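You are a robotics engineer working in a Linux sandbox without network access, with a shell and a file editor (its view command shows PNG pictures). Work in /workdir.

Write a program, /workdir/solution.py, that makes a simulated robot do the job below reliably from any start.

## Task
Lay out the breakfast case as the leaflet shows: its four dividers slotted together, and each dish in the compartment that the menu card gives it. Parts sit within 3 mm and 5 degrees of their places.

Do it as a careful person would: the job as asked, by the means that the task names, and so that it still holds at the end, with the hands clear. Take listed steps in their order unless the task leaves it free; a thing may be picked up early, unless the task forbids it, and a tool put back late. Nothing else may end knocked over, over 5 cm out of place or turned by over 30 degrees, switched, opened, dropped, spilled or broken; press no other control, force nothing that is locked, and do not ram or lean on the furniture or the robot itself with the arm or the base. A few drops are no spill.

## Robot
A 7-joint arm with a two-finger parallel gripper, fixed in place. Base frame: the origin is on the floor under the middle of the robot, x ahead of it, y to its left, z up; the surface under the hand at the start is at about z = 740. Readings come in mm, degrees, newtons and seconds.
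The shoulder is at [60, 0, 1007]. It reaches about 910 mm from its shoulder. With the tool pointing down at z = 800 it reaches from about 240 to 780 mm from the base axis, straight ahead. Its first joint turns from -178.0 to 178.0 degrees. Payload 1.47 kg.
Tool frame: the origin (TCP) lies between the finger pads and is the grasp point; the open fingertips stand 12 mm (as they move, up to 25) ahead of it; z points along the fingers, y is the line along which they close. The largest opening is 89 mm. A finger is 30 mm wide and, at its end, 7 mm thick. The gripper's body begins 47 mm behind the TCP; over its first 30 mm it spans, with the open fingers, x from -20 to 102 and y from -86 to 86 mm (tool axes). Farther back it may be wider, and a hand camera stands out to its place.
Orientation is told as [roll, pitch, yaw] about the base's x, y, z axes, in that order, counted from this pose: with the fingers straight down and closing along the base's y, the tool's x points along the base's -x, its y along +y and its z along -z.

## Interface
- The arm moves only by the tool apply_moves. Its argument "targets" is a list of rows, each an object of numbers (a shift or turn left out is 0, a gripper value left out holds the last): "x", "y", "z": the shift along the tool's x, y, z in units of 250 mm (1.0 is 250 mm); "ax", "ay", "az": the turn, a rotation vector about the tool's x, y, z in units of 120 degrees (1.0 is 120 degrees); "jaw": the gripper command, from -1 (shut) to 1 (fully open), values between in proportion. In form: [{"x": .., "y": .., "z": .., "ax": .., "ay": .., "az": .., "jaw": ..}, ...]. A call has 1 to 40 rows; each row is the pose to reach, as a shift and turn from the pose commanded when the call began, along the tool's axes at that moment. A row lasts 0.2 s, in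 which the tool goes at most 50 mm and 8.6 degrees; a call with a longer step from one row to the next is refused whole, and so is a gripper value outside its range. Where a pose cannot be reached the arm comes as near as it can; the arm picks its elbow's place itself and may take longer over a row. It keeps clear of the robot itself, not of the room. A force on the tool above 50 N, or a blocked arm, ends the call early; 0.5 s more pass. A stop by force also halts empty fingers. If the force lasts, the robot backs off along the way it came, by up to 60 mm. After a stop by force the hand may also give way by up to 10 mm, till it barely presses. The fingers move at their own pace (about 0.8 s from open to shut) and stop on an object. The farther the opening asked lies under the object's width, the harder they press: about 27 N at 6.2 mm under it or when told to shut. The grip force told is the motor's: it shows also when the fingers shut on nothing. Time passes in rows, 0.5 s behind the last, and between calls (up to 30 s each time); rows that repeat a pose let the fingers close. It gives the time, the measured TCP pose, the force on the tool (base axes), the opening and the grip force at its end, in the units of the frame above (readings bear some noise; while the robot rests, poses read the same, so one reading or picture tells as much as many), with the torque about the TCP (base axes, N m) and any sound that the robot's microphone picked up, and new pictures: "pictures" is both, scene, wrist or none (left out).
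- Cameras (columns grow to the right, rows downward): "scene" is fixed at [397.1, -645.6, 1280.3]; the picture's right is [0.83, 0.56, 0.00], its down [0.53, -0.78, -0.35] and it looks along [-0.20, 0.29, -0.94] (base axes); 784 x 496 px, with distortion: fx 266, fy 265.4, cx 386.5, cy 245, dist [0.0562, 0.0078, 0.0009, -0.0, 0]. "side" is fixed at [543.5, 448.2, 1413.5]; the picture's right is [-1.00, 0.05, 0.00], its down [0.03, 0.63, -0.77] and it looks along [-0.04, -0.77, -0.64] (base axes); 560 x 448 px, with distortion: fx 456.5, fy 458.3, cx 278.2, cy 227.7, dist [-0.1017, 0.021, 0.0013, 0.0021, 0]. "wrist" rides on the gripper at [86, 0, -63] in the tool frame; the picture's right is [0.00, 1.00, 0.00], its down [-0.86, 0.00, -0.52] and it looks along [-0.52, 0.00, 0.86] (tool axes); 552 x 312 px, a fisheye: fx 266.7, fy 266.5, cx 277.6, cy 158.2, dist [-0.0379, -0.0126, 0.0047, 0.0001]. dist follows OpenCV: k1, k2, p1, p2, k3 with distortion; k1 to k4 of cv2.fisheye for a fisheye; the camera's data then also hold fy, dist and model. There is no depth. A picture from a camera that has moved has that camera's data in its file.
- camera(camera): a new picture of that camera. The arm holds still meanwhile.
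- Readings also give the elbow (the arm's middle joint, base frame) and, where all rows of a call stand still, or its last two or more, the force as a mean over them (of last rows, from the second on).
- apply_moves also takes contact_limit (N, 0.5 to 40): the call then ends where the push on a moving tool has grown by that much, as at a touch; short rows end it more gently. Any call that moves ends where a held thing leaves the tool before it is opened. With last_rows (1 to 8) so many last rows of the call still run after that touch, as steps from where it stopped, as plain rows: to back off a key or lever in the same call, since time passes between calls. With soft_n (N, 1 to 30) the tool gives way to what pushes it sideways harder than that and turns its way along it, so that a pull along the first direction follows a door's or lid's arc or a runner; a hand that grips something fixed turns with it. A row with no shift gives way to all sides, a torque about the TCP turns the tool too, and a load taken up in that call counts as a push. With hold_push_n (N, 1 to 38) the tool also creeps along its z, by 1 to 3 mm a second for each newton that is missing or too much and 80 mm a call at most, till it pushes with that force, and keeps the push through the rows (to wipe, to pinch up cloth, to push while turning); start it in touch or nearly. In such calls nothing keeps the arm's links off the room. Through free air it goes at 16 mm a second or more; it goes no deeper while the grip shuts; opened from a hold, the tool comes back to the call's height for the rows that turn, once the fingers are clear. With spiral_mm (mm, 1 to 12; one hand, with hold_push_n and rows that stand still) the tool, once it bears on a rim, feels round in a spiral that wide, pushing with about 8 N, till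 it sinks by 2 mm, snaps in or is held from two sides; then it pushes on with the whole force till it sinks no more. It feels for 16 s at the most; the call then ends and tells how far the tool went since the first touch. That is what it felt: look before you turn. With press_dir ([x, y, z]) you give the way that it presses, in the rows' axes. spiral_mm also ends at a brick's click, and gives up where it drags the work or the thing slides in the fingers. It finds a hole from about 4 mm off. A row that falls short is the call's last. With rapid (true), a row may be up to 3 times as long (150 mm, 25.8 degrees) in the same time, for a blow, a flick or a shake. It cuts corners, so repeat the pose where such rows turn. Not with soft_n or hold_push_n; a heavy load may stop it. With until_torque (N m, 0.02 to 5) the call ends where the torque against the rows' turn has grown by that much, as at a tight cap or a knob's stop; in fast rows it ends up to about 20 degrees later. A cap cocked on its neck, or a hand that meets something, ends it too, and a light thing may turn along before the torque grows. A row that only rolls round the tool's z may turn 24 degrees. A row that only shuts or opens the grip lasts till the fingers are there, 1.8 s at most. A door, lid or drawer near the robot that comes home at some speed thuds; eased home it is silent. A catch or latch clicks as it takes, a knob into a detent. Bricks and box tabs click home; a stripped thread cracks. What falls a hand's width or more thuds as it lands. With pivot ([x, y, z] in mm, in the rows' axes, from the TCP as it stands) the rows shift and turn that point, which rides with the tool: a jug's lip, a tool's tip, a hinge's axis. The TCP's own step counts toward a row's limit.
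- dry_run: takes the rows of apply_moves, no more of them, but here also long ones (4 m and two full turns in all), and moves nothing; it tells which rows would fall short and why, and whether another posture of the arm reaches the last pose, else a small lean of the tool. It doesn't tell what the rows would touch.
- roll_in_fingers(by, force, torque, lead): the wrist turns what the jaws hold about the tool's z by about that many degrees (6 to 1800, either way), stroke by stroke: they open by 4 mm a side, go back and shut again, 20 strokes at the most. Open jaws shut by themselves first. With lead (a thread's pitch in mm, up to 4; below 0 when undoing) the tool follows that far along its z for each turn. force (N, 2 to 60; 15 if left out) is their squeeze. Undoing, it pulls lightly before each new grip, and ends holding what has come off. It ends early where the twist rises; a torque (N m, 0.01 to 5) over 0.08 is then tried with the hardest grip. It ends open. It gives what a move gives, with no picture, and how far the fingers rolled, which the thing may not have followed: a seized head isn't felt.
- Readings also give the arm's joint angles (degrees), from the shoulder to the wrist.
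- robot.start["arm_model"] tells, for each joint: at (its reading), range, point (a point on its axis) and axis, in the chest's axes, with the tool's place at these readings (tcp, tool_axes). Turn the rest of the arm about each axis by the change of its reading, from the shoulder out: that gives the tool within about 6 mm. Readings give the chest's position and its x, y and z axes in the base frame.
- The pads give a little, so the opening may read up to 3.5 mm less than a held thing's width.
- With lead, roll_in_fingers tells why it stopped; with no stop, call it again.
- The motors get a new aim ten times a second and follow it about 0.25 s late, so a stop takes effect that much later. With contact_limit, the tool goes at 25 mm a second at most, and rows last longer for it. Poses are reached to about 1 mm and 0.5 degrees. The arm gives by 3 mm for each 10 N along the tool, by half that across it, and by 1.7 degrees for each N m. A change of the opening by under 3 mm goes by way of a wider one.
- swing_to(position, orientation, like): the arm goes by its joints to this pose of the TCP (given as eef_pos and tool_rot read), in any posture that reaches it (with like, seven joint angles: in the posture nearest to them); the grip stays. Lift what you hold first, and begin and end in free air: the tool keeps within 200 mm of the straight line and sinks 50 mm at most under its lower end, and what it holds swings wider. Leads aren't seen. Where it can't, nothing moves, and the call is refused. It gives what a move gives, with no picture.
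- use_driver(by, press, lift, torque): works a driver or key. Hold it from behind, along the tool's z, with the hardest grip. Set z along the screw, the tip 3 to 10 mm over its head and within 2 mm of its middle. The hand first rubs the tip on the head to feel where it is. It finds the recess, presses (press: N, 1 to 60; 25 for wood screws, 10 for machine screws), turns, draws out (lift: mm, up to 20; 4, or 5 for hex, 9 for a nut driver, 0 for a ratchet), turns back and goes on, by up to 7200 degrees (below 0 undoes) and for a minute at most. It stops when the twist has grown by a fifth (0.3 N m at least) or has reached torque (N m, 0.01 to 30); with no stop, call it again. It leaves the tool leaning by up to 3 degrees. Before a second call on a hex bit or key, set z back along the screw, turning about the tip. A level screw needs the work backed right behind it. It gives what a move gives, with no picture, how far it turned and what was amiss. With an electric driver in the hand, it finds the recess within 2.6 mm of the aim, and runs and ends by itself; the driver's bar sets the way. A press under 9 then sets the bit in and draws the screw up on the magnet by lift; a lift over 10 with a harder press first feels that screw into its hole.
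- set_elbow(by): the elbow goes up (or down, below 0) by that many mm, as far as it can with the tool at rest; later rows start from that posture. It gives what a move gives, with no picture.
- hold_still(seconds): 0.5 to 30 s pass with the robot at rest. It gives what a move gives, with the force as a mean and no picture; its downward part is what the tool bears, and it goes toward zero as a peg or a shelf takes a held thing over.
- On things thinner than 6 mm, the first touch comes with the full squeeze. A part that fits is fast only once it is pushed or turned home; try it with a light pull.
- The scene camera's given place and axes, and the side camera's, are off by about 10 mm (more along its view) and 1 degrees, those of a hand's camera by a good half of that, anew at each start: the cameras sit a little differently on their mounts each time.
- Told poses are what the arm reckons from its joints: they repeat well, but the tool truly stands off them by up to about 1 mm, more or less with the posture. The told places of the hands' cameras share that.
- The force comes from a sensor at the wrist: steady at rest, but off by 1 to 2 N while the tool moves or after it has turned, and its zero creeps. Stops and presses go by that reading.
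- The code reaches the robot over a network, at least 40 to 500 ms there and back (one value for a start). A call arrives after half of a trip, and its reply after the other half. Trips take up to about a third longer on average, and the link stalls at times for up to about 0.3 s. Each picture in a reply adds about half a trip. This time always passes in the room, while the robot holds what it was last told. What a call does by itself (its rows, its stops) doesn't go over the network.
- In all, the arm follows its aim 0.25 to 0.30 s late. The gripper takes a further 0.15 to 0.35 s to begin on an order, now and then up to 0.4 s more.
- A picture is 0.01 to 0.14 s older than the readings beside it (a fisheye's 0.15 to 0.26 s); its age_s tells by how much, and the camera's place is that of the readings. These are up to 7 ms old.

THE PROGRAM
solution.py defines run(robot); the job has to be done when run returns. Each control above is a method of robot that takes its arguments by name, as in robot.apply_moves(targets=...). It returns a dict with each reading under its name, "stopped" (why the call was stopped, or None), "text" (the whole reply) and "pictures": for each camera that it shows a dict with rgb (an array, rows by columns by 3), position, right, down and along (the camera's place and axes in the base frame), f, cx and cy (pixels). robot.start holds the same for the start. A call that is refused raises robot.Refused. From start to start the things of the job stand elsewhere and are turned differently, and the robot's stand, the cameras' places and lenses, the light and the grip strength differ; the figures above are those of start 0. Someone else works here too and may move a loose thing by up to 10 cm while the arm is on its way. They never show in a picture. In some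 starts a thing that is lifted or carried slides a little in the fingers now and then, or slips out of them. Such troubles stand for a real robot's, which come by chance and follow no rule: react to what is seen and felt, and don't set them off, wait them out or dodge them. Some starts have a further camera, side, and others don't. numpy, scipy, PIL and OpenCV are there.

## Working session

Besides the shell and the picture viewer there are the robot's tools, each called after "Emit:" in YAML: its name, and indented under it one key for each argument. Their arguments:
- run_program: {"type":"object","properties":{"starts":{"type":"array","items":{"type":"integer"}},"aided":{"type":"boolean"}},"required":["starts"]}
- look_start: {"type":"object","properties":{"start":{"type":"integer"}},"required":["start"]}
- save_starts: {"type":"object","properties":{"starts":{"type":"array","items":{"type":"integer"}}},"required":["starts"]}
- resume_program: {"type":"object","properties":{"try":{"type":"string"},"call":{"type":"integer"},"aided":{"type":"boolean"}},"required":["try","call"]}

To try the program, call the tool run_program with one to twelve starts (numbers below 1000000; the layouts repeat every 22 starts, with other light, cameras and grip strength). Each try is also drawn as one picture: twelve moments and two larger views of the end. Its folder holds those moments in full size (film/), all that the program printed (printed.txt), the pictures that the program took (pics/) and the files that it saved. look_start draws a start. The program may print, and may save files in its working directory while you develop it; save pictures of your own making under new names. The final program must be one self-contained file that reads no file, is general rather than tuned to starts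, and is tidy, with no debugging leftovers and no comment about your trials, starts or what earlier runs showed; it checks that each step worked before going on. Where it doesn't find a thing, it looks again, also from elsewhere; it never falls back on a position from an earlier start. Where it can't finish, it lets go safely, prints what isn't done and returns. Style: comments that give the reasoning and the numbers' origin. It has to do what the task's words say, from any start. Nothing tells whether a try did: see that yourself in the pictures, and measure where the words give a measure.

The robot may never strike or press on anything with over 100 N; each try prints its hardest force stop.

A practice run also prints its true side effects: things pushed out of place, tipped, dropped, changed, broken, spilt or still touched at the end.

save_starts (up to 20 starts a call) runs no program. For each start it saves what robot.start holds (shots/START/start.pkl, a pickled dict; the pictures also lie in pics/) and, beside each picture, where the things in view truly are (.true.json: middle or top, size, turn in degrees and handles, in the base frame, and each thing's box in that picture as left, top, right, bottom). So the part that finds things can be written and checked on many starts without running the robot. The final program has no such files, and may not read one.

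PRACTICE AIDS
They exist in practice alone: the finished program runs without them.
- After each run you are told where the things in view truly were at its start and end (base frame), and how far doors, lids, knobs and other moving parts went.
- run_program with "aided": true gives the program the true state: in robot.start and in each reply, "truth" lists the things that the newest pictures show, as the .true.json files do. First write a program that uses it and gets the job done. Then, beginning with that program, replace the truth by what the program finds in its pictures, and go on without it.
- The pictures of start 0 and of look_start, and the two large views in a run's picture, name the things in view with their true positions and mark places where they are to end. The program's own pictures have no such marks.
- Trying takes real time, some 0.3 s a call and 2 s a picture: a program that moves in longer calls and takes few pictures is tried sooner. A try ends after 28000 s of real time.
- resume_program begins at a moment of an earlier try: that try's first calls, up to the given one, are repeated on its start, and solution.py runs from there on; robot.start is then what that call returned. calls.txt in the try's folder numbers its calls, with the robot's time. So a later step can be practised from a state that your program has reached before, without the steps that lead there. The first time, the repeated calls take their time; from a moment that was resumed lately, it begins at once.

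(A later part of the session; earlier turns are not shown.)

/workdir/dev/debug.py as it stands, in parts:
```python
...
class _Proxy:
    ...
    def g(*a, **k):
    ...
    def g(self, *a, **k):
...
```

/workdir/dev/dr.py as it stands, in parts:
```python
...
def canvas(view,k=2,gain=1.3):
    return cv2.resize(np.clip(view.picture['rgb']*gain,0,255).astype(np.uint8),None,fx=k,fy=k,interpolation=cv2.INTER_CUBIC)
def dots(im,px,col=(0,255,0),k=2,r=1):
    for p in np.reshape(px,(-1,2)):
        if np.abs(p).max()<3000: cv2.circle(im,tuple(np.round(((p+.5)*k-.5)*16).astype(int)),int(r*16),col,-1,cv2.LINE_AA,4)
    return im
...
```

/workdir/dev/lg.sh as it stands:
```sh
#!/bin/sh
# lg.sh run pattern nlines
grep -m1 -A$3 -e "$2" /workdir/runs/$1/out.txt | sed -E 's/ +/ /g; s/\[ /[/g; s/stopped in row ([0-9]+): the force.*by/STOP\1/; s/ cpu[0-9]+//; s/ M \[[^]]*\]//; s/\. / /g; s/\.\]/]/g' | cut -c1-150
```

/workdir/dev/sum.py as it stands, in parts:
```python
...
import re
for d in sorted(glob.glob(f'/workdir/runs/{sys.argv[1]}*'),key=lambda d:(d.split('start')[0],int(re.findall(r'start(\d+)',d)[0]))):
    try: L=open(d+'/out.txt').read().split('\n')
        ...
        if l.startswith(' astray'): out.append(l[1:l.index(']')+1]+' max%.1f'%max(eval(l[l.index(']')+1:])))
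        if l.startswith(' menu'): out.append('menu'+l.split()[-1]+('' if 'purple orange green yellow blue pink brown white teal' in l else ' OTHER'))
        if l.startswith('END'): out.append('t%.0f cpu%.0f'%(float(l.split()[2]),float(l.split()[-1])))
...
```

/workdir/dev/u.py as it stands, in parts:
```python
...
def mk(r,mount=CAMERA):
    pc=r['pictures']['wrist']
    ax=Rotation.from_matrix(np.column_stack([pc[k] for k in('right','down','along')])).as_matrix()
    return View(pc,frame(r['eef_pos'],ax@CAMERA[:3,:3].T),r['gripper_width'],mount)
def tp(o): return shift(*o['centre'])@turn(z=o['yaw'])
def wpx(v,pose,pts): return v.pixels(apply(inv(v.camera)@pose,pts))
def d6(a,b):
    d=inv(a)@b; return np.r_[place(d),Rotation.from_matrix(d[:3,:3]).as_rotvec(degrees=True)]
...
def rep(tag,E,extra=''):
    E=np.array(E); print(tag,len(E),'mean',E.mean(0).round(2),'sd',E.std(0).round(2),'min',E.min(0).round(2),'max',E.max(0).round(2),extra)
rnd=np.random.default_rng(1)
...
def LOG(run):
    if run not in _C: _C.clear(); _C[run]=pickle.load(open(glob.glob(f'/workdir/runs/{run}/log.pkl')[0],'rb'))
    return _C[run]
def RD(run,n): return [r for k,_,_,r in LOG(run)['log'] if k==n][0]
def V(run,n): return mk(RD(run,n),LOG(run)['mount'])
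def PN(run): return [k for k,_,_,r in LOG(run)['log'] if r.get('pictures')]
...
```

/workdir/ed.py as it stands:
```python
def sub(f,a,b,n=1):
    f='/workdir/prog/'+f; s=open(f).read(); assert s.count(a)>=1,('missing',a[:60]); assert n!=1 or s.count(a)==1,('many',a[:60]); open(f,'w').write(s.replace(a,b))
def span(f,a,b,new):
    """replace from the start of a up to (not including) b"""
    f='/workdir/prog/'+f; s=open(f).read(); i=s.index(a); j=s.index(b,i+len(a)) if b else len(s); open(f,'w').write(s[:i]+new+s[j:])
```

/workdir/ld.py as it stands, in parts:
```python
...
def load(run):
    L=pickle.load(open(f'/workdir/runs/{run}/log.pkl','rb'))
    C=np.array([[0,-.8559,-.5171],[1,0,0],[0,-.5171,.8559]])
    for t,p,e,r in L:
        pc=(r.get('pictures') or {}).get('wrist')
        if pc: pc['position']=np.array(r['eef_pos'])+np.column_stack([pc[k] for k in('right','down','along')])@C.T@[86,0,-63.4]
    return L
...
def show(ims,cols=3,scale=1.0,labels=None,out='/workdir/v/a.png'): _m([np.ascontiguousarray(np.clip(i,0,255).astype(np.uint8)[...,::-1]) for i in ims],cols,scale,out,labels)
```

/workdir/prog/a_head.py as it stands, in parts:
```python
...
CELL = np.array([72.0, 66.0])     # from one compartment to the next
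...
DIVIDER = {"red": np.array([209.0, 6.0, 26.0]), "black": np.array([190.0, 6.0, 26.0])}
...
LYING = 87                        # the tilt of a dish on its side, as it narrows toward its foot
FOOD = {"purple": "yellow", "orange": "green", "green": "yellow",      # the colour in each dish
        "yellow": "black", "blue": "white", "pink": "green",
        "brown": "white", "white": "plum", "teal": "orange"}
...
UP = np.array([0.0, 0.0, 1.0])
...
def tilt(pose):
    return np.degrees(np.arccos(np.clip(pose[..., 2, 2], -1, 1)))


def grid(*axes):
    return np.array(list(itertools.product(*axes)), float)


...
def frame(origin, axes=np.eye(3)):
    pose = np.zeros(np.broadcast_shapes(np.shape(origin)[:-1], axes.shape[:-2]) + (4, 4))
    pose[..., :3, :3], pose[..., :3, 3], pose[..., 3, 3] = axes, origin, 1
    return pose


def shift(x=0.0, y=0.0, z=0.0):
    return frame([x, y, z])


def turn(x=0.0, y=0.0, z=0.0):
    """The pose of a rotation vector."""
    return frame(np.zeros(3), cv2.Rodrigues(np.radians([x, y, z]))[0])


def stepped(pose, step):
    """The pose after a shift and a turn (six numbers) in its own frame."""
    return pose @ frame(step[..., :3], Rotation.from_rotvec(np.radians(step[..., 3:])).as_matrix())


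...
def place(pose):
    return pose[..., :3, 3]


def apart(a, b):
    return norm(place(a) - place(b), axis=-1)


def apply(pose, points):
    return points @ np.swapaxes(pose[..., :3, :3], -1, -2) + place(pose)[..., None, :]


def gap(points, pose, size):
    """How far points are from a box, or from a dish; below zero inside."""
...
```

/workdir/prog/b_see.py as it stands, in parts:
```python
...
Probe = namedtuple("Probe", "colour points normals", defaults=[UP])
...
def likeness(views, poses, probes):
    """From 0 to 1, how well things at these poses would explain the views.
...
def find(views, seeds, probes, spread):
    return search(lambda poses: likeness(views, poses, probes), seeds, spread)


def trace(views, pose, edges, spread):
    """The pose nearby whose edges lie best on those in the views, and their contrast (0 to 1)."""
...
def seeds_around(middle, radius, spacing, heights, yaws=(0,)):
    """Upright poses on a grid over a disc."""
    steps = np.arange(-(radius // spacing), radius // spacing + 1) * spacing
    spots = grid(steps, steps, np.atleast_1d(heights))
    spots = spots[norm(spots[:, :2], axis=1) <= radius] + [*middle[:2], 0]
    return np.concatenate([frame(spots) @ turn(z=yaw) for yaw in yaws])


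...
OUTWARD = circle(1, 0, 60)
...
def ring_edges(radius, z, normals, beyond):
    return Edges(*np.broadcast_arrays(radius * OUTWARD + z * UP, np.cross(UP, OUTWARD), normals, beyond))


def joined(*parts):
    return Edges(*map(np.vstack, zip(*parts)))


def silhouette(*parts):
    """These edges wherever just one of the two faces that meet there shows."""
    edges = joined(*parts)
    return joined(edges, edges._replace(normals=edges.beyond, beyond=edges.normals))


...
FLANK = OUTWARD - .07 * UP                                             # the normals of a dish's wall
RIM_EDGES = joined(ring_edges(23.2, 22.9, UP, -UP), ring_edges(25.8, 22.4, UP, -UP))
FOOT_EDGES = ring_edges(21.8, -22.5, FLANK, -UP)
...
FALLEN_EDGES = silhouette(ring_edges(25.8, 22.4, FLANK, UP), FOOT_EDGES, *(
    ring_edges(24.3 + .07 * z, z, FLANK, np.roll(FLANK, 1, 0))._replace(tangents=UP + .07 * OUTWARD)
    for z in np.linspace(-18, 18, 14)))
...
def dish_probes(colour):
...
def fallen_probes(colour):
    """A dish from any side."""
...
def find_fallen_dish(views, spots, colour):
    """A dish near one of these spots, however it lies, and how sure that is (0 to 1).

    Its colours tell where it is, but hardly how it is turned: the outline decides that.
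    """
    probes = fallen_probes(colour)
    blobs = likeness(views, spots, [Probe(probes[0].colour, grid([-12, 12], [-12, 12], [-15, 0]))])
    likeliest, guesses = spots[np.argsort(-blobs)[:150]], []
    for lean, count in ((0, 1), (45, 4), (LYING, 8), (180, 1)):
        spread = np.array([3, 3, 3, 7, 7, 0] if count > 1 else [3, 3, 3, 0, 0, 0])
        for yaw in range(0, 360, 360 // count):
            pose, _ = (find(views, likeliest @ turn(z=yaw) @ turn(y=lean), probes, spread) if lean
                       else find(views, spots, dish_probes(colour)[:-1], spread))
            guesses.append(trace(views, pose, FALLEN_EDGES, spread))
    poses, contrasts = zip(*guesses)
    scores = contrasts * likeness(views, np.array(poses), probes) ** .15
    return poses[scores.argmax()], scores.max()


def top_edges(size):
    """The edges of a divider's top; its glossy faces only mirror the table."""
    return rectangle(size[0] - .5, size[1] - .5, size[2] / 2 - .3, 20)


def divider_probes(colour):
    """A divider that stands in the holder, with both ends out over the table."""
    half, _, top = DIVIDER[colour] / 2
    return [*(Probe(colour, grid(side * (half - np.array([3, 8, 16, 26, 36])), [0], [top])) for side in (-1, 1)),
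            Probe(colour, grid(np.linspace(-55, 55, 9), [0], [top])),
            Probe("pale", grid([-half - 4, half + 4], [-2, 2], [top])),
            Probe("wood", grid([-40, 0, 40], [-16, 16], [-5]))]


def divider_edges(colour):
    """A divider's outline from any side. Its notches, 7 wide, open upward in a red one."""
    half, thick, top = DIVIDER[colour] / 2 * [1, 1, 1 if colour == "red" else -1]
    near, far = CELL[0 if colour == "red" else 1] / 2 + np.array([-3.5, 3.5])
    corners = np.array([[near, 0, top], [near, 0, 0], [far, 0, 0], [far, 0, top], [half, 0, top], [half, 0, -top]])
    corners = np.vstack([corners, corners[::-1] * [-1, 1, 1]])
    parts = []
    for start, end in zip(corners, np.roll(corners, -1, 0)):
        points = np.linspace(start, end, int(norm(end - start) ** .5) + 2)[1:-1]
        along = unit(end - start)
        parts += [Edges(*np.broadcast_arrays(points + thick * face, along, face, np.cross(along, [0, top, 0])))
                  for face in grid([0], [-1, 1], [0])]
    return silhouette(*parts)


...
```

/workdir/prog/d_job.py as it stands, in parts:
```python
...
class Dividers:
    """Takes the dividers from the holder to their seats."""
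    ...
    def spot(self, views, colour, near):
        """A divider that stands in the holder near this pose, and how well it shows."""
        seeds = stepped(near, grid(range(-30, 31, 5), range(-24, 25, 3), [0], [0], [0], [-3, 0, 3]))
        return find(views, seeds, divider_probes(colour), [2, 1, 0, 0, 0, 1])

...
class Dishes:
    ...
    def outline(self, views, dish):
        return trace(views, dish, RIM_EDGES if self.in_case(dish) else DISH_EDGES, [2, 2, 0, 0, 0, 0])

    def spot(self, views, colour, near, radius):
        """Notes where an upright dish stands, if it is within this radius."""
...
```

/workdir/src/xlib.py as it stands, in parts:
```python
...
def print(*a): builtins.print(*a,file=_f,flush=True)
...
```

View /workdir/v/a.png

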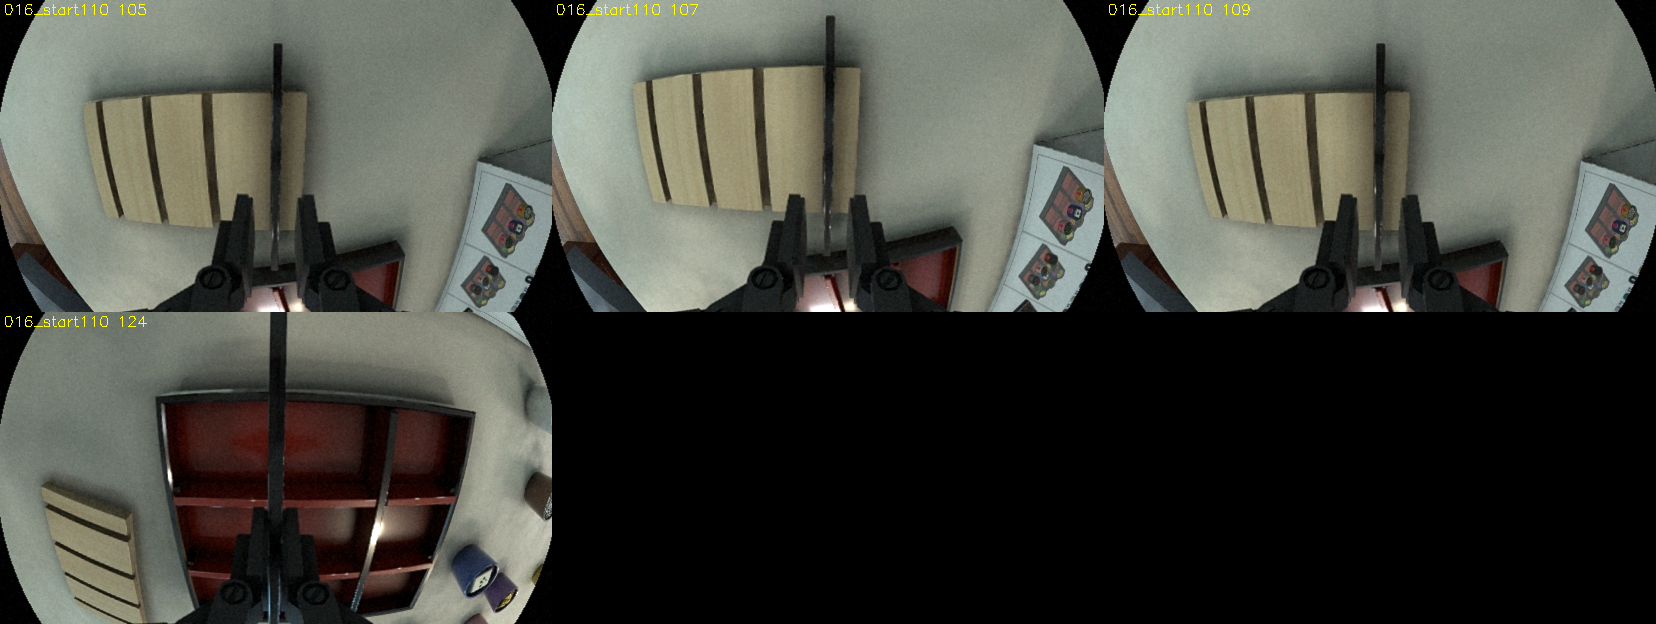

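```bash
cd /workdir/dev && cat > a1.py <<'E'
from u import *
import re
for d in sorted(glob.glob(f'/workdir/runs/{sys.argv[1]}*')):
    R=d.split('/')[-1]; T={}
    for k in PN(R)[-8:]:
        for o in RD(R,k).get('truth',[]): T[o['name']]=o
    c=[o for o in T.values() if o['name'].endswith('case')][0]; C=tp(c); C=C if C[:3,1]@LOG(R)['case'][:3,1]>0 else C@turn(z=180)
    cols='purple orange green yellow blue pink brown white teal'.split()
    P=np.array([CELL*[k%3-1,1-k//3] for k in range(9)])
    E=np.array([apply(inv(C),np.array([T[col+' dish']['centre']]))[0,:2] for col in cols])-P
    m=E.mean(0); a=np.sum((E-m)*P[:,::-1]*[-1,1])/np.sum(P*P); res=E-m-a*P[:,::-1]*[-1,1]
    L=open(d+'/out.txt').read()
    F=np.array([[float(x) for x in (g[0].split()[:2]+[g[1]])] for g in re.findall(r'fit #.*black lac err \[(.*?)\] (\S+)',L)])
    print(R[4:],'mean',m.round(1),'rot%.1f'%np.degrees(a),'res max %.1f'%norm(res,axis=1).max(),'| fit mean',F.mean(0).round(1),'sd',F.std(0).round(2),re.findall(r'astray .*?\] (\[.*\])',L)[0], re.sub(' +',' ',re.findall(r'mount .*err (.*) tilt',L)[0]))
E
python3 a1.py 016
```

```text
start100 mean [1.  0.6] rot-0.4 res max 1.0 | fit mean [ 0.4  0.3 -0.3] sd [0.28 0.36 0.18] [0.3, 0.2, 0.7, 0.6, 0.5, 0.6, 0.6, 0.4, 0.5] [0.2 0.4 0. ] -0.3
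start101 mean [-0.4  0.4] rot-0.3 res max 0.6 | fit mean [-0.3 -0.4 -0.4] sd [0.26 0.35 0.13] [0.7, 1.0, 1.6, 1.2, 1.3, 3.3, 1.2, 1.6, 2.0] [-0.2 -0.3 0. ] -0.4
start102 mean [-0.3  0.1] rot-0.3 res max 0.9 | fit mean [-0.2 -1.3 -0.7] sd [0.2  0.28 0.15] [0.6, 0.3, 0.2, 0.3, 0.2, 1.2, 0.6, 0.5, 0.5] [-0.3 -1.4 0. ] -0.6
start103 mean [0.8 1. ] rot0.1 res max 0.9 | fit mean [ 0.  -0.1  0.1] sd [0.22 0.31 0.15] [0.4, 1.4, 1.3, 0.9, 1.0, 1.3, 1.3, 2.0, 2.7] [ 0. -0. 0.] 0.0
start104 mean [-0.2  0.5] rot-0.1 res max 0.8 | fit mean [-1.5 -0.2 -0.1] sd [0.42 0.29 0.23] [1.1, 0.9, 0.7, 1.1, 1.2, 2.2, 1.5, 1.4, 1.8] [-1.5 0.3 0. ] -0.1
start105 mean [-0.1  0.3] rot-0.1 res max 1.1 | fit mean [ 0.   0.2 -0. ] sd [0.19 0.26 0.1 ] [0.5, 0.1, 0.9, 0.3, 0.4, 0.4, 0.7, 0.3, 0.6] [ 0. -0.1 0. ] -0.1
start106 mean [0.5 0.1] rot0.2 res max 1.3 | fit mean [ 1.2 -0.3  0.2] sd [0.34 0.41 0.12] [0.4, 1.1, 0.5, 1.3, 1.5, 0.5, 1.3, 0.9, 0.5] [ 1. -0.1 0. ] 0.1
start107 mean [-0.4  0.7] rot0.4 res max 0.9 | fit mean [0.2 0.2 0.1] sd [0.28 0.29 0.13] [0.6, 0.1, 0.6, 0.5, 0.6, 0.8, 1.1, 0.4, 0.6] [-0.1 0.1 0. ] 0.0
start108 mean [-0.5  0.5] rot0.6 res max 1.4 | fit mean [-1.4 -0.1  0.6] sd [0.32 0.3  0.15] [0.7, 0.4, 1.2, 0.5, 0.2, 0.9, 1.4, 0.9, 1.0] [-1.2 -0.1 0. ] 0.5
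start109 mean [0.3 0.1] rot0.3 res max 0.8 | fit mean [ 0.1 -0.2  0.3] sd [0.2  0.41 0.2 ] [0.9, 0.4, 0.3, 1.3, 0.3, 1.0, 1.2, 1.3, 1.2] [0.2 0. 0. ] 0.2
start110 mean [ 0.2 -0. ] rot0.4 res max 1.8 | fit mean [ 0.1 -0.2  0.5] sd [0.18 0.28 0.11] [0.4, 0.7, 0.0, 1.7, 0.8, 1.0, 0.8, 0.4, 1.2] [-0. -0.3 0. ] 0.4
start111 mean [1.  0.1] rot-0.5 res max 1.5 | fit mean [ 0.7 -0.3 -0.6] sd [0.26 0.35 0.15] [1.9, 0.5, 0.4, 1.1, 1.5, 1.4, 1.2, 1.7, 1.3] [ 0.6 -0.2 0. ] -0.5
```

```bash
cd /workdir/dev && ./lg.sh 016_start101 'set_down blue' 130 | grep -v '^ find #\|^look_round' | grep -v 'trace.* \(brown\|white\|teal\|yellow\|pink\|purple\|orange\|green\) d' | head -34; for s in 103 104; do ./lg.sh 016_start$s 'slot_in red' 300 | grep -v '^ find #\|^look_round\|^ trace' | head -24; done
```

```text
set_down blue #183 [-6, 533, 793, 0, 0, 0]
 #185 t338 [620.8, 132.3, 865.5] F [-0.2, 0.2, 0.1] w 45.4 stopped in row 9: the held thing left the tool; th 
 TROUBLE in set_down it slipped out of the fingers
let_go #186 [13, 576, 866, 49, 0, 0]
lay blue #186 [13, 576, 866, 49, 0, 0]
recover blue #186 [13, 576, 866, 49, 0, 0]
 find_fallen_dish #197 [633 116 797] t49 q0.63 blue dish err [-15.4 -1.2 24.3] tilt 0
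 find_fallen_dish #208 [630 117 792] t61 q0.63 blue dish err [-16.2 -0.7 16.2] tilt 0
 find_fallen_dish #218 [625 116 804] t37 q0.62 blue dish err [-15.1 -1.7 30.7] tilt 0
 find_fallen_dish #229 [632 117 793] t60 q0.63 blue dish err [-16 -2.5 17.9] tilt 0
 find_fallen_dish #240 [631 118 792] t62 q0.63 blue dish err [-16.1 1 15.6] tilt 0
turn_up blue #240 [17, 536, 930, -130, 0, 0]
 TROUBLE in turn_up the hand cannot get at it
let_go #240 [17, 536, 930, -130, 0, 0]
lay blue #240 [17, 536, 930, -130, 0, 0]
recover blue #240 [17, 536, 930, -130, 0, 0]
 find_fallen_dish #249 [627 122 772] t0 q0.66 blue dish err [0.6 0.5 1.8] tilt 0
 trace #249 [626 122 770] [0.1 0.3 0 0 0 0 ] q0.84 blue dish err [0.5 0.2 0.5] tilt 0
take blue #249 [11, 489, 930, 129, 0, 0]
 trace #252 [626 122 770] [-0.7 -0.4 0 0 0 0 ] q0.86 blue dish err [-0 -0.4 0.5] tilt 0
 #254 t500 [626.2, 121.5, 801.3] F [-0.1, 0.0, -0.2] w 58.7 
 trace #255 [626 121 770] [-0.4 -0.1 0 0 0 0 ] q0.81 blue dish err [-0.4 -0.6 0.5] tilt 0
set_down blue #256 [12, 579, 801, -42, 0, 0]
 fit #259 [622 131 755] [0.5 0.5 0 0 0 0.2] q0.41 black lac err [-0.1 -0.4 0 ] -0.3 tilt 0
 trace #259 [622 131 834] [0.3 -0.2 -0 0 0.2 0 ] q0.81 blue dish err [-0.5 -0.1 0.3] tilt 0
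 #262 t514 [621.2, 131.3, 796.6] F [0.4, 0.0, 0.4] w 50.8 stopped in row 15: the force on the tool changed b 
 fit #265 [621 131 755] [-0.1 -0.1 0 0 0 -0.1] q0.48 black lac err [-0.1 -0.5 0 ] -0.4 tilt 0
 trace #265 [621 131 770] [-0.3 -0.1 0 0 0 0 ] q0.85 blue dish err [-0.6 0.1 0.5] tilt 0
lay yellow #265 [13, 577, 842, 49, 0, 0]
take yellow #265 [13, 577, 842, 49, 0, 0]
 #272 t530 [351.4, -188.8, 793.6] F [-0.3, -0.1, -0.4] w 69.8 
set_down yellow #274 [-33, 347, 793, -3, 0, 0]
 fit #277 [622 131 755] [-0 0.4 0 0 0 -0 ] q0.56 black lac err [-0.2 -0.1 0 ] -0.4 tilt 0
 #280 t546 [616.4, 203.0, 802.0] F [0.3, 0.4, 0.3] w 51.5 stopped in row 14: the force on the tool changed b 
slot_in red #39 [50, 500, 808, -59, 0, 10]
 TROUBLE in slot_in it slipped out of the fingers
let_go #41 [50, 499, 864, -59, 0, 10]
lay red #41 [50, 499, 864, -59, 0, 10]
recover red #41 [50, 499, 864, -59, 0, 10]
count #41 [50, 499, 864, -59, 0, 10]
 filled [0, 1, 2, 3]
take red #51 [38, 511, 930, 129, 0, 0]
 cost 489
 #59 t131 [378.9, 396.4, 784.6] F [0.1, -0.2, 0.2] w 20.0 
slot_in red #61 [51, 509, 808, -58, 0, 10]
 fit #64 [597 116 755] [0.4 0.1 0 0 0 0 ] q0.61 black lac err [0.4 0.1 0 ] 0.0 tilt 0
lower #64 [17, 589, 839, -79, 0, 10]
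 #66 t146 [628.3, 139.1, 784.2] F [-0.2, 0.4, 0.7] w 6.0 stopped in row 19: the force on the tool changed b 
press_home #67 [14, 585, 784, -83, 0, 10]
 #72 t157 [630.3, 119.2, 798.3] F [0.0, 0.1, 0.6] w 0.0 stopped in row 12: the force on the tool changed b 
 -> -0.2
lay red #72 [12, 582, 798, -84, 0, 0]
take red #72 [12, 582, 798, -84, 0, 0]
 cost 535
 #78 t169 [433.0, 396.7, 784.6] F [0.0, 0.1, 0.3] w 20.0 
slot_in red #80 [47, 545, 808, -62, 0, 10]
 fit #83 [597 116 755] [-0.1 0 0 0 0 0 ] q0.71 black lac err [0.4 0.1 0 ] 0.1 tilt 0
lower #83 [18, 525, 839, -78, 0, 10]
slot_in red #36 [-12, 609, 808, -63, 0, 10]
 TROUBLE in slot_in it slipped out of the fingers
let_go #38 [-12, 609, 865, -63, 0, 10]
lay red #38 [-12, 609, 865, -63, 0, 10]
recover red #38 [-12, 609, 865, -63, 0, 10]
count #38 [-12, 609, 865, -63, 0, 10]
 filled [0, 1, 2, 3]
take red #48 [-21, 624, 930, 130, 0, 0]
 cost 600
 #55 t138 [662.8, -113.8, 784.2] F [0.1, -0.1, 0.1] w 19.5 
slot_in red #57 [-11, 614, 808, -62, 0, 10]
 fit #60 [539 -413 755] [-0.5 -0.1 0 0 0 0 ] q0.67 black lac err [-2 0.2 0 ] -0.1 tilt 0
lower #60 [-44, 678, 839, 73, 0, 10]
 #62 t156 [559.0, -446.7, 784.3] F [0.3, -0.1, 0.5] w 6.0 stopped in row 19: the force on the tool changed b 
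press_home #63 [-42, 669, 784, 75, 0, 10]
 #68 t168 [569.4, -428.9, 798.3] F [-0.2, -0.4, 0.9] w 0.0 stopped in row 12: the force on the tool changed b 
 -> -0.2
lay red #68 [-40, 665, 798, 77, 0, 0]
take red #68 [-40, 665, 798, 77, 0, 0]
 cost 647
 #74 t183 [697.9, -153.7, 783.8] F [0.0, -0.1, 0.0] w 20.0 
slot_in red #76 [-14, 656, 808, -65, 0, 10]
 fit #79 [539 -413 755] [-0.1 0.2 0 0 0 -0 ] q0.67 black lac err [-2.2 0.4 0 ] -0.1 tilt 0
lower #79 [-46, 615, 839, 71, 0, 10]
```

```bash
cd /workdir/dev && cat f2.py; cat > f8.py <<'E'
from u import *
R='016_start101'; ns=[k for k in PN(R) if k<=208][-4:]; vs=[V(R,n) for n in ns]
c=[c for c in LOG(R)['calls'] if c[1]==208][0]
p,q=find_fallen_dish(vs,c[3].astype(float),'blue'); print(place(p),tilt(p),q)
ims=[]
for v in vs:
    im=canvas(v,2); dots(im,v.outline(inv(v.camera)@p,FALLEN_EDGES)[1],k=2)
    c=wpx(v,shift(626,122,780),np.zeros((1,3)))[0]*2; ims.append(cv2.getRectSubPix(im,(380,380),tuple(map(float,c))))
show(ims,4,1)
E
python3 f8.py
```

```text
from u import *
from multiprocessing import Pool
D=pickle.load(open('drops012.pkl','rb'))
def f(i):
    d=D[i];o=d['o']
    if d['cur'] not in FOOD: return ''
    vs=[mk(r,d['mount']) for r in d['rs']]
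    spots=np.concatenate([seeds_around(d['at'],250,10,z) for z in(763,773,795)])
    sight=[place(spots)+s*(place(v.camera)-place(spots)) for v in vs for s in np.linspace(0,.9,10)]; hid=np.min([gap(np.array(sight),*d['things'][n]) for n in('leaflet','menu card')],0).reshape(len(vs),10,-1).min(1)<15; spots=spots[hid.sum(0)<2]
    for x in d['rs'][-1]['truth']+d['rs'][1]['truth']:
        if x['name'].endswith('dish') and not x['name'].startswith(d['cur']): spots=spots[norm(place(spots)-x['centre'],axis=1)>40]
    p,q=find_fallen_dish(vs,spots,d['cur'])
    if not o: return '%d %s none q%.2f'%(i,d['cur'],q)
    e=norm(place(p)-o['centre']); dt=tilt(p)-o['tilt']
    return '%d %s t%d z%d r%.0f: q%.2f d%.0f dt%.0f%s'%(i,d['cur'][:3],o['tilt'],o['centre'][2],norm((o['centre']-d['at'])[:2]),q,e,dt,' <<<'*int(e>4 or abs(dt)>9))
with Pool(2) as P: R=list(filter(None,P.map(f,list(map(int,sys.argv[1:])) or range(len(D))))); print(len(R),' | '.join(r for r in R if '<' in r or 'whi' in r or 'q0.4' in r or 'q0.3' in r))
[630.22716647 117.1027164  792.01372515] 60.46913327124153 0.6315652220597749
```

View /workdir/v/a.png

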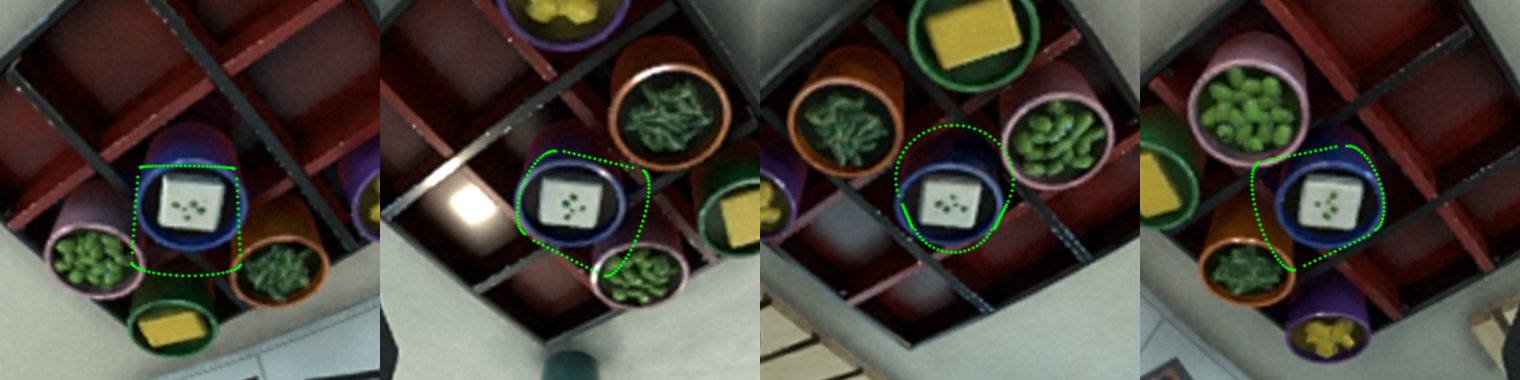

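```bash
cd /workdir/dev && cat > mkd.py <<'E'
from u import *
C=[]
for d in pickle.load(open('drops012.pkl','rb')):
    if d['cur'] not in FOOD or not d['o']: continue
    vs=[mk(r,d['mount']) for r in d['rs']]
    spots=np.concatenate([seeds_around(d['at'],250,10,z) for z in(763,773,795)])
    sight=[place(spots)+s*(place(v.camera)-place(spots)) for v in vs for s in np.linspace(0,.9,10)]; hid=np.min([gap(np.array(sight),*d['things'][n]) for n in('leaflet','menu card')],0).reshape(len(vs),10,-1).min(1)<15; spots=spots[hid.sum(0)<2]
    for x in d['rs'][-1]['truth']+d['rs'][1]['truth']:
        if x['name'].endswith('dish') and not x['name'].startswith(d['cur']): spots=spots[norm(place(spots)-x['centre'],axis=1)>40]
    C.append(dict(rs=d['rs'],mount=d['mount'],spots=place(spots).astype(np.float32),cur=d['cur'],o=d['o'],id=(d['run'],d['ns'][-1]),case=d['case']))
for d in sorted(glob.glob('/workdir/runs/0*')):
    R=d.split('/')[-1]
    if R<'014' or not os.path.exists(d+'/log.pkl'): continue
    seen=[]
    for c in LOG(R)['calls']:
        if c[0]!='find_fallen_dish' or c[2]>4: continue
        rs=[RD(R,n) for n in [k for k in PN(R) if k<=c[1]][-c[2]:]]
        os_=[o for r in rs for o in r.get('truth',[]) if o['name']==c[4]+' dish']
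        if len(os_)<2 or norm(np.subtract(os_[0]['centre'],os_[-1]['centre']))>2 or seen.count(os_[0]['centre'])>1: continue
        seen.append(os_[0]['centre'])
        C.append(dict(rs=rs,mount=LOG(R)['mount'],spots=place(c[3]),cur=c[4],o=os_[0],id=(R,c[1]),case=LOG(R)['case']))
pickle.dump(C,open('dishcases.pkl','wb')); print(len(C))
E
python3 mkd.py; cat > f9.py <<'E'
from u import *
from multiprocessing import Pool
C=pickle.load(open('dishcases.pkl','rb'))
E2=joined(FALLEN_EDGES,ring_edges(23.2, 22.9, UP, -UP))
E3=joined(RIM_EDGES,ring_edges(25.8, 22.4, FLANK, UP),silhouette(FOOT_EDGES, *(
    ring_edges(24.3 + .07 * z, z, FLANK, np.roll(FLANK, 1, 0))._replace(tangents=UP + .07 * OUTWARD)
    for z in np.linspace(-18, 18, 14))))
def f(d):
    views=[mk(r,d['mount']) for r in d['rs']]; colour=d['cur']; spots=frame(d['spots'].astype(float))
    probes = fallen_probes(colour)
    blobs = likeness(views, spots, [Probe(probes[0].colour, grid([-12, 12], [-12, 12], [-15, 0]))])
    likeliest, G = spots[np.argsort(-blobs)[:150]], []
    for lean, count in ((0, 1), (45, 4), (LYING, 8), (180, 1)):
        spread = np.array([3, 3, 3, 7, 7, 0] if count > 1 else [3, 3, 3, 0, 0, 0])
        for yaw in range(0, 360, 360 // count):
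            pose, s = (find(views, likeliest @ turn(z=yaw) @ turn(y=lean), probes, spread) if lean
                       else find(views, spots, dish_probes(colour)[:-1], spread))
            g=[]
            for E in (FALLEN_EDGES,E3):
                p,c=trace(views, pose, E, spread)
                g.append([norm(place(p)-d['o']['centre']),tilt(p)-d['o']['tilt'],c,s,*[likeness(views,p[None],[q])[0] for q in probes+dish_probes(colour)[:2]]])
            G.append(g)
    return np.array(G)
with Pool(2) as P: R=P.map(f,C,1)
pickle.dump(R,open('f9.pkl','wb'))
E
time python3 f9.py; cat > f10.py <<'E'
import pickle,numpy as np
np.set_printoptions(suppress=True,linewidth=200)
C=pickle.load(open('dishcases.pkl','rb')); R=np.array(pickle.load(open('f9.pkl','rb')))
ok=(R[...,0]<4.5)&(abs(R[...,1])<10)
for e in (0,1):
    print('edges',e,'any',ok[:,:,e].any(1).sum(),len(C))
    r=R[:,:,e]
    for a in (.15,.3,.5):
      for b in (0,.05,.1,.2):
        s=r[...,2]*np.prod(r[...,4:7],-1)**(a/3)*r[...,8]**b; k=s.argmax(1); good=ok[np.arange(len(C)),k,e]
        bad=(r[...,0]>8)|(abs(r[...,1])>20)
        m=np.where(ok[:,:,e],s,0).max(1)/np.where(bad,s,0).max(1)
        print(a,b,good.sum(),np.flatnonzero(~good),'minscore',np.sort(s.max(1)[good])[:3].round(2),'margin',np.sort(m[good])[:4].round(2))
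E
python3 f10.py
```

```text
Traceback (most recent call last):
  File "/workdir/dev/mkd.py", line 15, in <module>
    for c in LOG(R)['calls']:
             ~~~~~~^^^^^^^^^
KeyError: 'calls'
Traceback (most recent call last):
  File "/workdir/dev/f9.py", line 3, in <module>
    C=pickle.load(open('dishcases.pkl','rb'))
                  ~~~~^^^^^^^^^^^^^^^^^^^^^^
FileNotFoundError: [Errno 2] No such file or directory: 'dishcases.pkl'

real	0m0.293s
user	0m0.458s
sys	0m0.028s
Traceback (most recent call last):
  File "/workdir/dev/f10.py", line 3, in <module>
    C=pickle.load(open('dishcases.pkl','rb')); R=np.array(pickle.load(open('f9.pkl','rb')))
                  ~~~~^^^^^^^^^^^^^^^^^^^^^^
FileNotFoundError: [Errno 2] No such file or directory: 'dishcases.pkl'
```

```bash
cd /workdir/dev && sed -i "s/LOG(R)\['calls'\]/LOG(R).get('calls',[])/" mkd.py && python3 mkd.py && time python3 f9.py && python3 f10.py
```

```text
78
edges 0 any 77 78
0.15 0 75 [24 72 73] minscore [0.53 0.53 0.55] margin [1.03 1.04 1.08 1.08]
0.15 0.05 76 [ 5 24] minscore [0.46 0.47 0.52] margin [1.04 1.07 1.08 1.08]
0.15 0.1 76 [ 5 24] minscore [0.38 0.39 0.45] margin [1.03 1.04 1.08 1.1 ]
0.15 0.2 73 [ 5 24 25 39 46] minscore [0.26 0.35 0.36] margin [1.02 1.03 1.05 1.08]
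0.3 0 71 [ 0  5 24 26 72 73 74] minscore [0.46 0.46 0.49] margin [1.03 1.05 1.07 1.09]
0.3 0.05 72 [ 5 24 26 72 73 74] minscore [0.43 0.44 0.45] margin [1.03 1.07 1.09 1.11]
0.3 0.1 75 [ 5 24 74] minscore [0.35 0.36 0.44] margin [1.02 1.03 1.03 1.03]
0.3 0.2 72 [ 5 24 25 39 46 74] minscore [0.24 0.33 0.35] margin [1.03 1.04 1.07 1.09]
0.5 0 66 [ 0  4  5 15 24 26 28 33 72 73 74 76] minscore [0.37 0.38 0.41] margin [1.   1.01 1.08 1.11]
0.5 0.05 69 [ 0  4  5 24 26 72 73 74 76] minscore [0.36 0.37 0.37] margin [1.02 1.04 1.05 1.07]
0.5 0.1 71 [ 5 24 26 72 73 74 76] minscore [0.32 0.33 0.36] margin [1.02 1.05 1.08 1.08]
0.5 0.2 71 [ 5 24 25 26 73 74 76] minscore [0.22 0.23 0.31] margin [1.   1.01 1.04 1.06]
edges 1 any 76 78
0.15 0 74 [24 52 53 71] minscore [0.56 0.57 0.57] margin [1.05 1.07 1.07 1.11]
0.15 0.05 74 [ 5 24 52 71] minscore [0.46 0.47 0.5 ] margin [1.06 1.11 1.12 1.15]
0.15 0.1 73 [ 5 24 43 52 71] minscore [0.38 0.41 0.45] margin [1.01 1.11 1.12 1.12]
0.15 0.2 69 [ 5 17 24 25 39 43 46 52 71] minscore [0.26 0.37 0.51] margin [1.02 1.11 1.12 1.18]
0.3 0 71 [ 5 24 52 53 71 72 73] minscore [0.5  0.52 0.52] margin [1.   1.06 1.11 1.12]
0.3 0.05 74 [ 5 24 52 71] minscore [0.42 0.43 0.46] margin [1.03 1.03 1.06 1.08]
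0.3 0.1 73 [ 5 24 43 52 71] minscore [0.35 0.38 0.45] margin [1.06 1.09 1.09 1.12]
0.3 0.2 70 [ 5 24 25 39 43 46 52 71] minscore [0.24 0.32 0.36] margin [1.03 1.05 1.07 1.12]
0.5 0 65 [ 5 15 24 26 33 50 52 53 71 72 73 74 76] minscore [0.41 0.44 0.45] margin [1.   1.02 1.04 1.05]
0.5 0.05 68 [ 5 24 26 33 52 71 72 73 74 76] minscore [0.38 0.39 0.39] margin [1.   1.04 1.09 1.1 ]
0.5 0.1 67 [ 5 24 26 33 43 52 71 72 73 74 76] minscore [0.32 0.34 0.38] margin [1.09 1.1  1.13 1.13]
0.5 0.2 70 [ 5 24 25 43 52 71 74 76] minscore [0.22 0.23 0.3 ] margin [1.01 1.02 1.03 1.05]
real	5m20.894s
user	9m50.482s
sys	0m15.776s
```

```bash
cd /workdir/dev && cat >> f10.py <<'E'
print()
for i in (5,24,52,53,71,72,73):
    d=C[i]; print(i,d['id'],d['cur'],d['o']['centre'],d['o']['tilt'])
    for e in (0,1):
        r=R[i,:,e]; s=r[:,2]*np.prod(r[:,4:7],-1)**.05; print('   ',s.argmax(),r[s.argmax()].round(2),'| best true',(k:=np.argmin(r[:,0]+abs(r[:,1])/2)),r[k].round(2))
U=sorted([(round(R[i,0,1,3],2),round(R[i,0,1,2],2),d['o']['tilt'],d['o']['centre'][2],d['cur'][:3],round(R[i,0,1,0])) for i,d in enumerate(C)])
print([tuple(map(lambda x:x if isinstance(x,str) else float(x),u)) for u in U if u[0]>.62 or u[2]<10])
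E
python3 f10.py | tail -23
```

```text
5 ('012_start17', 240) yellow [655.0, -18.0, 765.0] 87
    11 [ 0.96 -3.61  0.69  0.96  0.98  0.88  0.05  0.84  0.02] | best true 7 [ 2.2  -0.13  0.55  0.88  0.83  0.96  0.15  0.77  0.02]
    11 [ 0.92 -2.97  0.68  0.96  0.98  0.88  0.04  0.86  0.02] | best true 11 [ 0.92 -2.97  0.68  0.96  0.98  0.88  0.04  0.86  0.02]
24 ('012_start76', 287) white [588.0, -102.0, 762.0] 180
    0 [ 232.62 -180.      0.56    0.54    0.26    0.25    0.93    0.4     0.5 ] | best true 13 [27.59  0.    0.27  0.47  0.58  0.57  0.27  0.88  0.27]
    0 [ 232.02 -180.      0.51    0.54    0.26    0.26    0.91    0.43    0.46] | best true 13 [27.59  0.    0.27  0.47  0.58  0.57  0.27  0.88  0.27]
52 ('015_start87', 253) green [518.0, 37.0, 773.0] 87
    12 [ 2.12 -7.38  0.69  0.73  0.74  0.53  0.66  0.57  0.42] | best true 7 [1.49 3.2  0.63 0.75 0.59 0.58 0.69 0.52 0.02]
    12 [ 5.8  -6.58  0.66  0.73  0.7   0.55  0.87  0.47  0.15] | best true 7 [6.71 1.99 0.61 0.75 0.52 0.57 0.84 0.51 0.02]
53 ('015_start87', 261) green [518.0, 37.0, 773.0] 87
    8 [1.53 4.48 0.72 0.67 0.57 0.48 0.82 0.46 0.02] | best true 10 [1.4  1.05 0.63 0.66 0.6  0.45 0.83 0.51 0.85]
    7 [ 2.69 12.24  0.67  0.69  0.6   0.47  0.91  0.5   0.02] | best true 10 [ 0.72 -1.14  0.62  0.66  0.64  0.43  0.84  0.52  0.89]
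71 ('015_start87', 1265) brown [366.0, 23.0, 770.0] 0
    0 [1.11 0.   0.75 0.88 0.82 0.79 1.02 0.81 0.99] | best true 0 [1.11 0.   0.75 0.88 0.82 0.79 1.02 0.81 0.99]
    1 [5.37 1.19 0.72 0.86 0.9  0.63 1.01 0.7  0.98] | best true 0 [5.32 0.   0.72 0.88 0.9  0.64 1.02 0.69 0.98]
72 ('016_start101', 197) blue [626.0, 122.0, 770.0] 0
    1 [28.8  48.74  0.69  0.64  0.36  0.4   0.94  0.18  0.21] | best true 0 [2.07 0.   0.77 0.86 0.57 0.03 0.91 0.57 1.  ]
    0 [1.05 0.   0.81 0.86 0.54 0.03 0.97 0.62 0.99] | best true 0 [1.05 0.   0.81 0.86 0.54 0.03 0.97 0.62 0.99]
73 ('016_start101', 208) blue [626.0, 122.0, 770.0] 0
    12 [22.94 60.47  0.69  0.57  0.33  0.58  0.88  0.22  0.13] | best true 0 [2.03 0.   0.77 0.87 0.56 0.03 0.9  0.58 1.  ]
    0 [0.85 0.   0.81 0.87 0.5  0.02 0.97 0.63 1.  ] | best true 0 [0.85 0.   0.81 0.87 0.5  0.02 0.97 0.63 1.  ]
[(0.63, 0.39, 87.0, 764.0, 'yel', 24.0), (0.64, 0.4, 87.0, 765.0, 'bro', 218.0), (0.66, 0.46, 87.0, 773.0, 'yel', 33.0), (0.67, 0.59, 40.0, 779.0, 'bro', 15.0), (0.68, 0.38, 87.0, 765.0, 'blu', 32.0), (0.75, 0.82, 0.0, 770.0, 'whi', 2.0), (0.76, 0.83, 0.0, 770.0, 'whi', 1.0), (0.78, 0.69, 0.0, 762.0, 'whi', 1.0), (0.78, 0.7, 0.0, 762.0, 'whi', 1.0), (0.79, 0.82, 0.0, 770.0, 'whi', 1.0), (0.83, 0.82, 0.0, 770.0, 'pin', 1.0), (0.85, 0.8, 0.0, 770.0, 'tea', 1.0), (0.85, 0.82, 0.0, 770.0, 'pin', 1.0), (0.86, 0.76, 0.0, 770.0, 'tea', 1.0), (0.86, 0.77, 0.0, 770.0, 'pur', 1.0), (0.86, 0.79, 0.0, 770.0, 'tea', 1.0), (0.86, 0.8, 0.0, 770.0, 'tea', 1.0), (0.86, 0.81, 0.0, 770.0, 'blu', 1.0), (0.87, 0.71, 0.0, 762.0, 'tea', 1.0), (0.87, 0.71, 0.0, 770.0, 'bro', 4.0), (0.87, 0.8, 0.0, 770.0, 'gre', 1.0), (0.87, 0.81, 0.0, 770.0, 'blu', 1.0), (0.88, 0.72, 0.0, 770.0, 'bro', 5.0), (0.88, 0.82, 0.0, 770.0, 'tea', 1.0), (0.89, 0.69, 0.0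, 762.0, 'pin', 1.0), (0.9, 0.77, 0.0, 770.0, 'gre', 0.0), (0.91, 0.79, 0.0, 770.0, 'ora', 1.0), (0.92, 0.68, 0.0, 762.0, 'gre', 1.0), (0.92, 0.7, 0.0, 762.0, 'pur', 1.0), (0.92, 0.79, 0.0, 770.0, 'blu', 1.0), (0.94, 0.67, 0.0, 762.0, 'pur', 2.0), (0.94, 0.69, 0.0, 762.0, 'pur', 2.0), (0.94, 0.7, 0.0, 762.0, 'pur', 1.0), (0.95, 0.7, 0.0, 762.0, 'pur', 2.0), (0.96, 0.72, 0.0, 762.0, 'blu', 1.0), (0.97, 0.82, 0.0, 770.0, 'ora', 1.0), (0.98, 0.75, 0.0, 762.0, 'yel', 1.0)]
```

```bash
cd /workdir && python3 - <<'E'
from ed import *
span('b_see.py','''    probes = fallen_probes(colour)
    blobs''','''    poses, contrasts = zip(*guesses)
    scores = contrasts * likeness''','''    level, free = [3, 3, 3, 0, 0, 0], [3, 3, 3, 7, 7, 0]
    pose, upright = find(views, spots, dish_probes(colour)[:-1], level)
    guesses = [trace(views, pose, FALLEN_EDGES, level)]
    if upright > .72:                                             # its food shows from all sides
        return guesses[0]
    probes = fallen_probes(colour)
    blobs = likeness(views, spots, [Probe(probes[0].colour, grid([-12, 12], [-12, 12], [-15, 0]))])
    likeliest = spots[np.argsort(-blobs)[:150]]
    for lean, count, spread in ((45, 4, free), (LYING, 8, free), (180, 1, level)):
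        for yaw in range(0, 360, 360 // count):
            pose, _ = find(views, likeliest @ turn(z=yaw) @ turn(y=lean), probes, spread)
            guesses.append(trace(views, pose, FALLEN_EDGES, spread))
''')
span('b_see.py','''def divider_probes(colour):''','''def divider_edges''','''def divider_probes(colour):
    """An upright divider whose end toward +x is out over the table; last, the holder beside it."""
    half, _, top = DIVIDER[colour] / 2
    return [Probe("pale", grid([half + 3, half + 7], [-1, 1], [top])),
            Probe(colour, grid([half - 2, half - 5, half - 9], [0], [top])),
            Probe(colour, grid(np.linspace(-55, half - 15, 10), [0], [top])),
            Probe(colour, grid(np.linspace(4 - half, -60, 5), [0], [top])),
            Probe("wood", grid([-40, 0, 40], [-16, 16], [-5]))]


''')
E
cd dev; cat > t10.py <<'E'
from u import *
import re
from multiprocessing import Pool
def f(d):
    R=d.split('/')[-1]; L=open(d+'/out.txt').read(); out=[]
    for kind,col,n in re.findall(r'\n(take|slot_in) (red|black) #\d+.*\n(?: +cost.*\n)* +(?:find|fit) #(\d+)',L):
        r=RD(R,int(n)); v=V(R,int(n))
        c=[tp(o) for o in r.get('truth',[]) if o['name'].endswith(col+' divider')]
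        if not c: continue
        T=min(c,key=lambda p:apart(p,v.tool)); T=T if T[:3,0]@v.tool[:3,0]>0 else T@turn(z=180)
        if kind=='take':
            for k in range(3):
                near=T@shift(*rnd.uniform(-15,15,2)*[1,.5])
                p,s=Dividers.spot(None,[v],col,near); p2,q=trace([v],p,top_edges(DIVIDER[col]),[3,2,0,0,0,1])
                out.append((0,R,int(n),s,q,d6(T,p)[0],*d6(T,p2)[[0,1,5]]))
        else:
            for k in range(3):
                near=T@shift(rnd.uniform(-8,8))
                p,s=find([v],stepped(near,grid(range(-24,25,2),[0],[0],[0],[0],[0])),divider_probes(col)[:2],[1,.5,0,0,0,.3]); p2,q=trace([v],p,top_edges(DIVIDER[col]),[1,.5,0,0,0,.3])
                out.append((1,R,int(n),s,q,d6(T,p)[0],*d6(T,p2)[[0,1,5]],wpx(v,T,np.array([[DIVIDER[col][0]/2,0,13]]))[0,1]))
    return out
with Pool(2) as P: O=sum(P.map(f,sorted(glob.glob('/workdir/runs/01[1456]*'))),[])
for k in (0,1):
    o=[x for x in O if x[0]==k]; rep(k,[x[3:] for x in o]); print([(x[1],x[2],np.round(x[3:],1).tolist()) for x in o if abs(x[6])>2.6][:12])
E
python3 t10.py
```

```text
0 258 mean [ 0.97  0.72 -0.2  -0.39 -0.31  0.06] sd [0.08 0.07 6.47 5.92 1.97 0.89] min [  0.58   0.48 -51.32 -51.06  -8.9   -0.87] max [ 1.02  0.81 38.22 32.27  8.31  5.36] 
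[('015_start88', 112, [1.0, 0.5, 1.7, -2.8, -7.2, 4.5]), ('015_start88', 112, [1.0, 0.5, 1.6, -2.8, -7.2, 4.5]), ('015_start88', 112, [1.0, 0.5, 1.7, -2.8, -7.2, 4.4]), ('015_start88', 129, [1.0, 0.5, 1.6, -3.8, -6.1, 5.0]), ('015_start88', 129, [1.0, 0.5, 1.5, -3.8, -6.0, 5.3]), ('015_start88', 129, [1.0, 0.5, 1.5, -3.8, -6.0, 3.9]), ('015_start88', 180, [1.0, 0.5, 2.0, -4.3, -5.0, 5.4]), ('016_start107', 34, [0.6, 0.5, 38.2, 32.3, 1.3, 0.6]), ('016_start107', 34, [0.7, 0.6, -35.7, -29.1, 0.3, 0.2]), ('016_start107', 34, [0.7, 0.6, -35.7, -29.1, 0.3, 0.2]), ('016_start107', 62, [0.6, 0.7, -3.9, -11.3, 1.0, 0.9]), ('016_start107', 62, [0.6, 0.6, -43.9, -37.5, 0.7, 0.7])]
1 339 mean [ 0.98  0.62 -1.19 -0.98  0.27  0.01 24.3 ] sd [ 0.12  0.14  4.81  4.8   0.58  0.36 17.68] min [  0.27   0.28 -19.43 -21.5   -1.41  -1.31 -38.74] max [ 1.02  0.85 28.3  28.25  1.69  0.92 58.9 ] 
[('011_start75', 40, [0.3, 0.5, 21.2, 21.4, -0.2, -0.1, 29.6]), ('011_start75', 40, [0.3, 0.5, 28.3, 28.3, -0.5, 0.0, 29.6]), ('011_start75', 40, [0.3, 0.5, 21.2, 21.4, -0.2, -0.1, 29.6]), ('016_start101', 61, [0.5, 0.3, -5.5, -4.8, 0.1, 0.2, 25.5]), ('016_start101', 61, [0.5, 0.4, -14.4, -17.0, -0.8, 0.3, 25.5]), ('016_start104', 60, [1.0, 0.6, -3.6, -2.6, 1.2, 0.2, 8.4]), ('016_start110', 76, [0.4, 0.4, -11.8, -13.3, 0.2, 0.4, 39.3]), ('016_start110', 76, [0.4, 0.4, -15.8, -17.0, 0.0, 0.4, 39.3]), ('016_start110', 76, [0.4, 0.4, -15.8, -17.0, 0.0, 0.4, 39.3]), ('016_start110', 124, [0.8, 0.4, -19.4, -19.5, -0.3, 0.4, -30.1]), ('016_start110', 124, [0.8, 0.4, -19.4, -21.5, -0.1, 0.3, -30.1]), ('016_start110', 124, [0.8, 0.4, -19.4, -21.5, -0.2, 0.3, -30.1])]
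```

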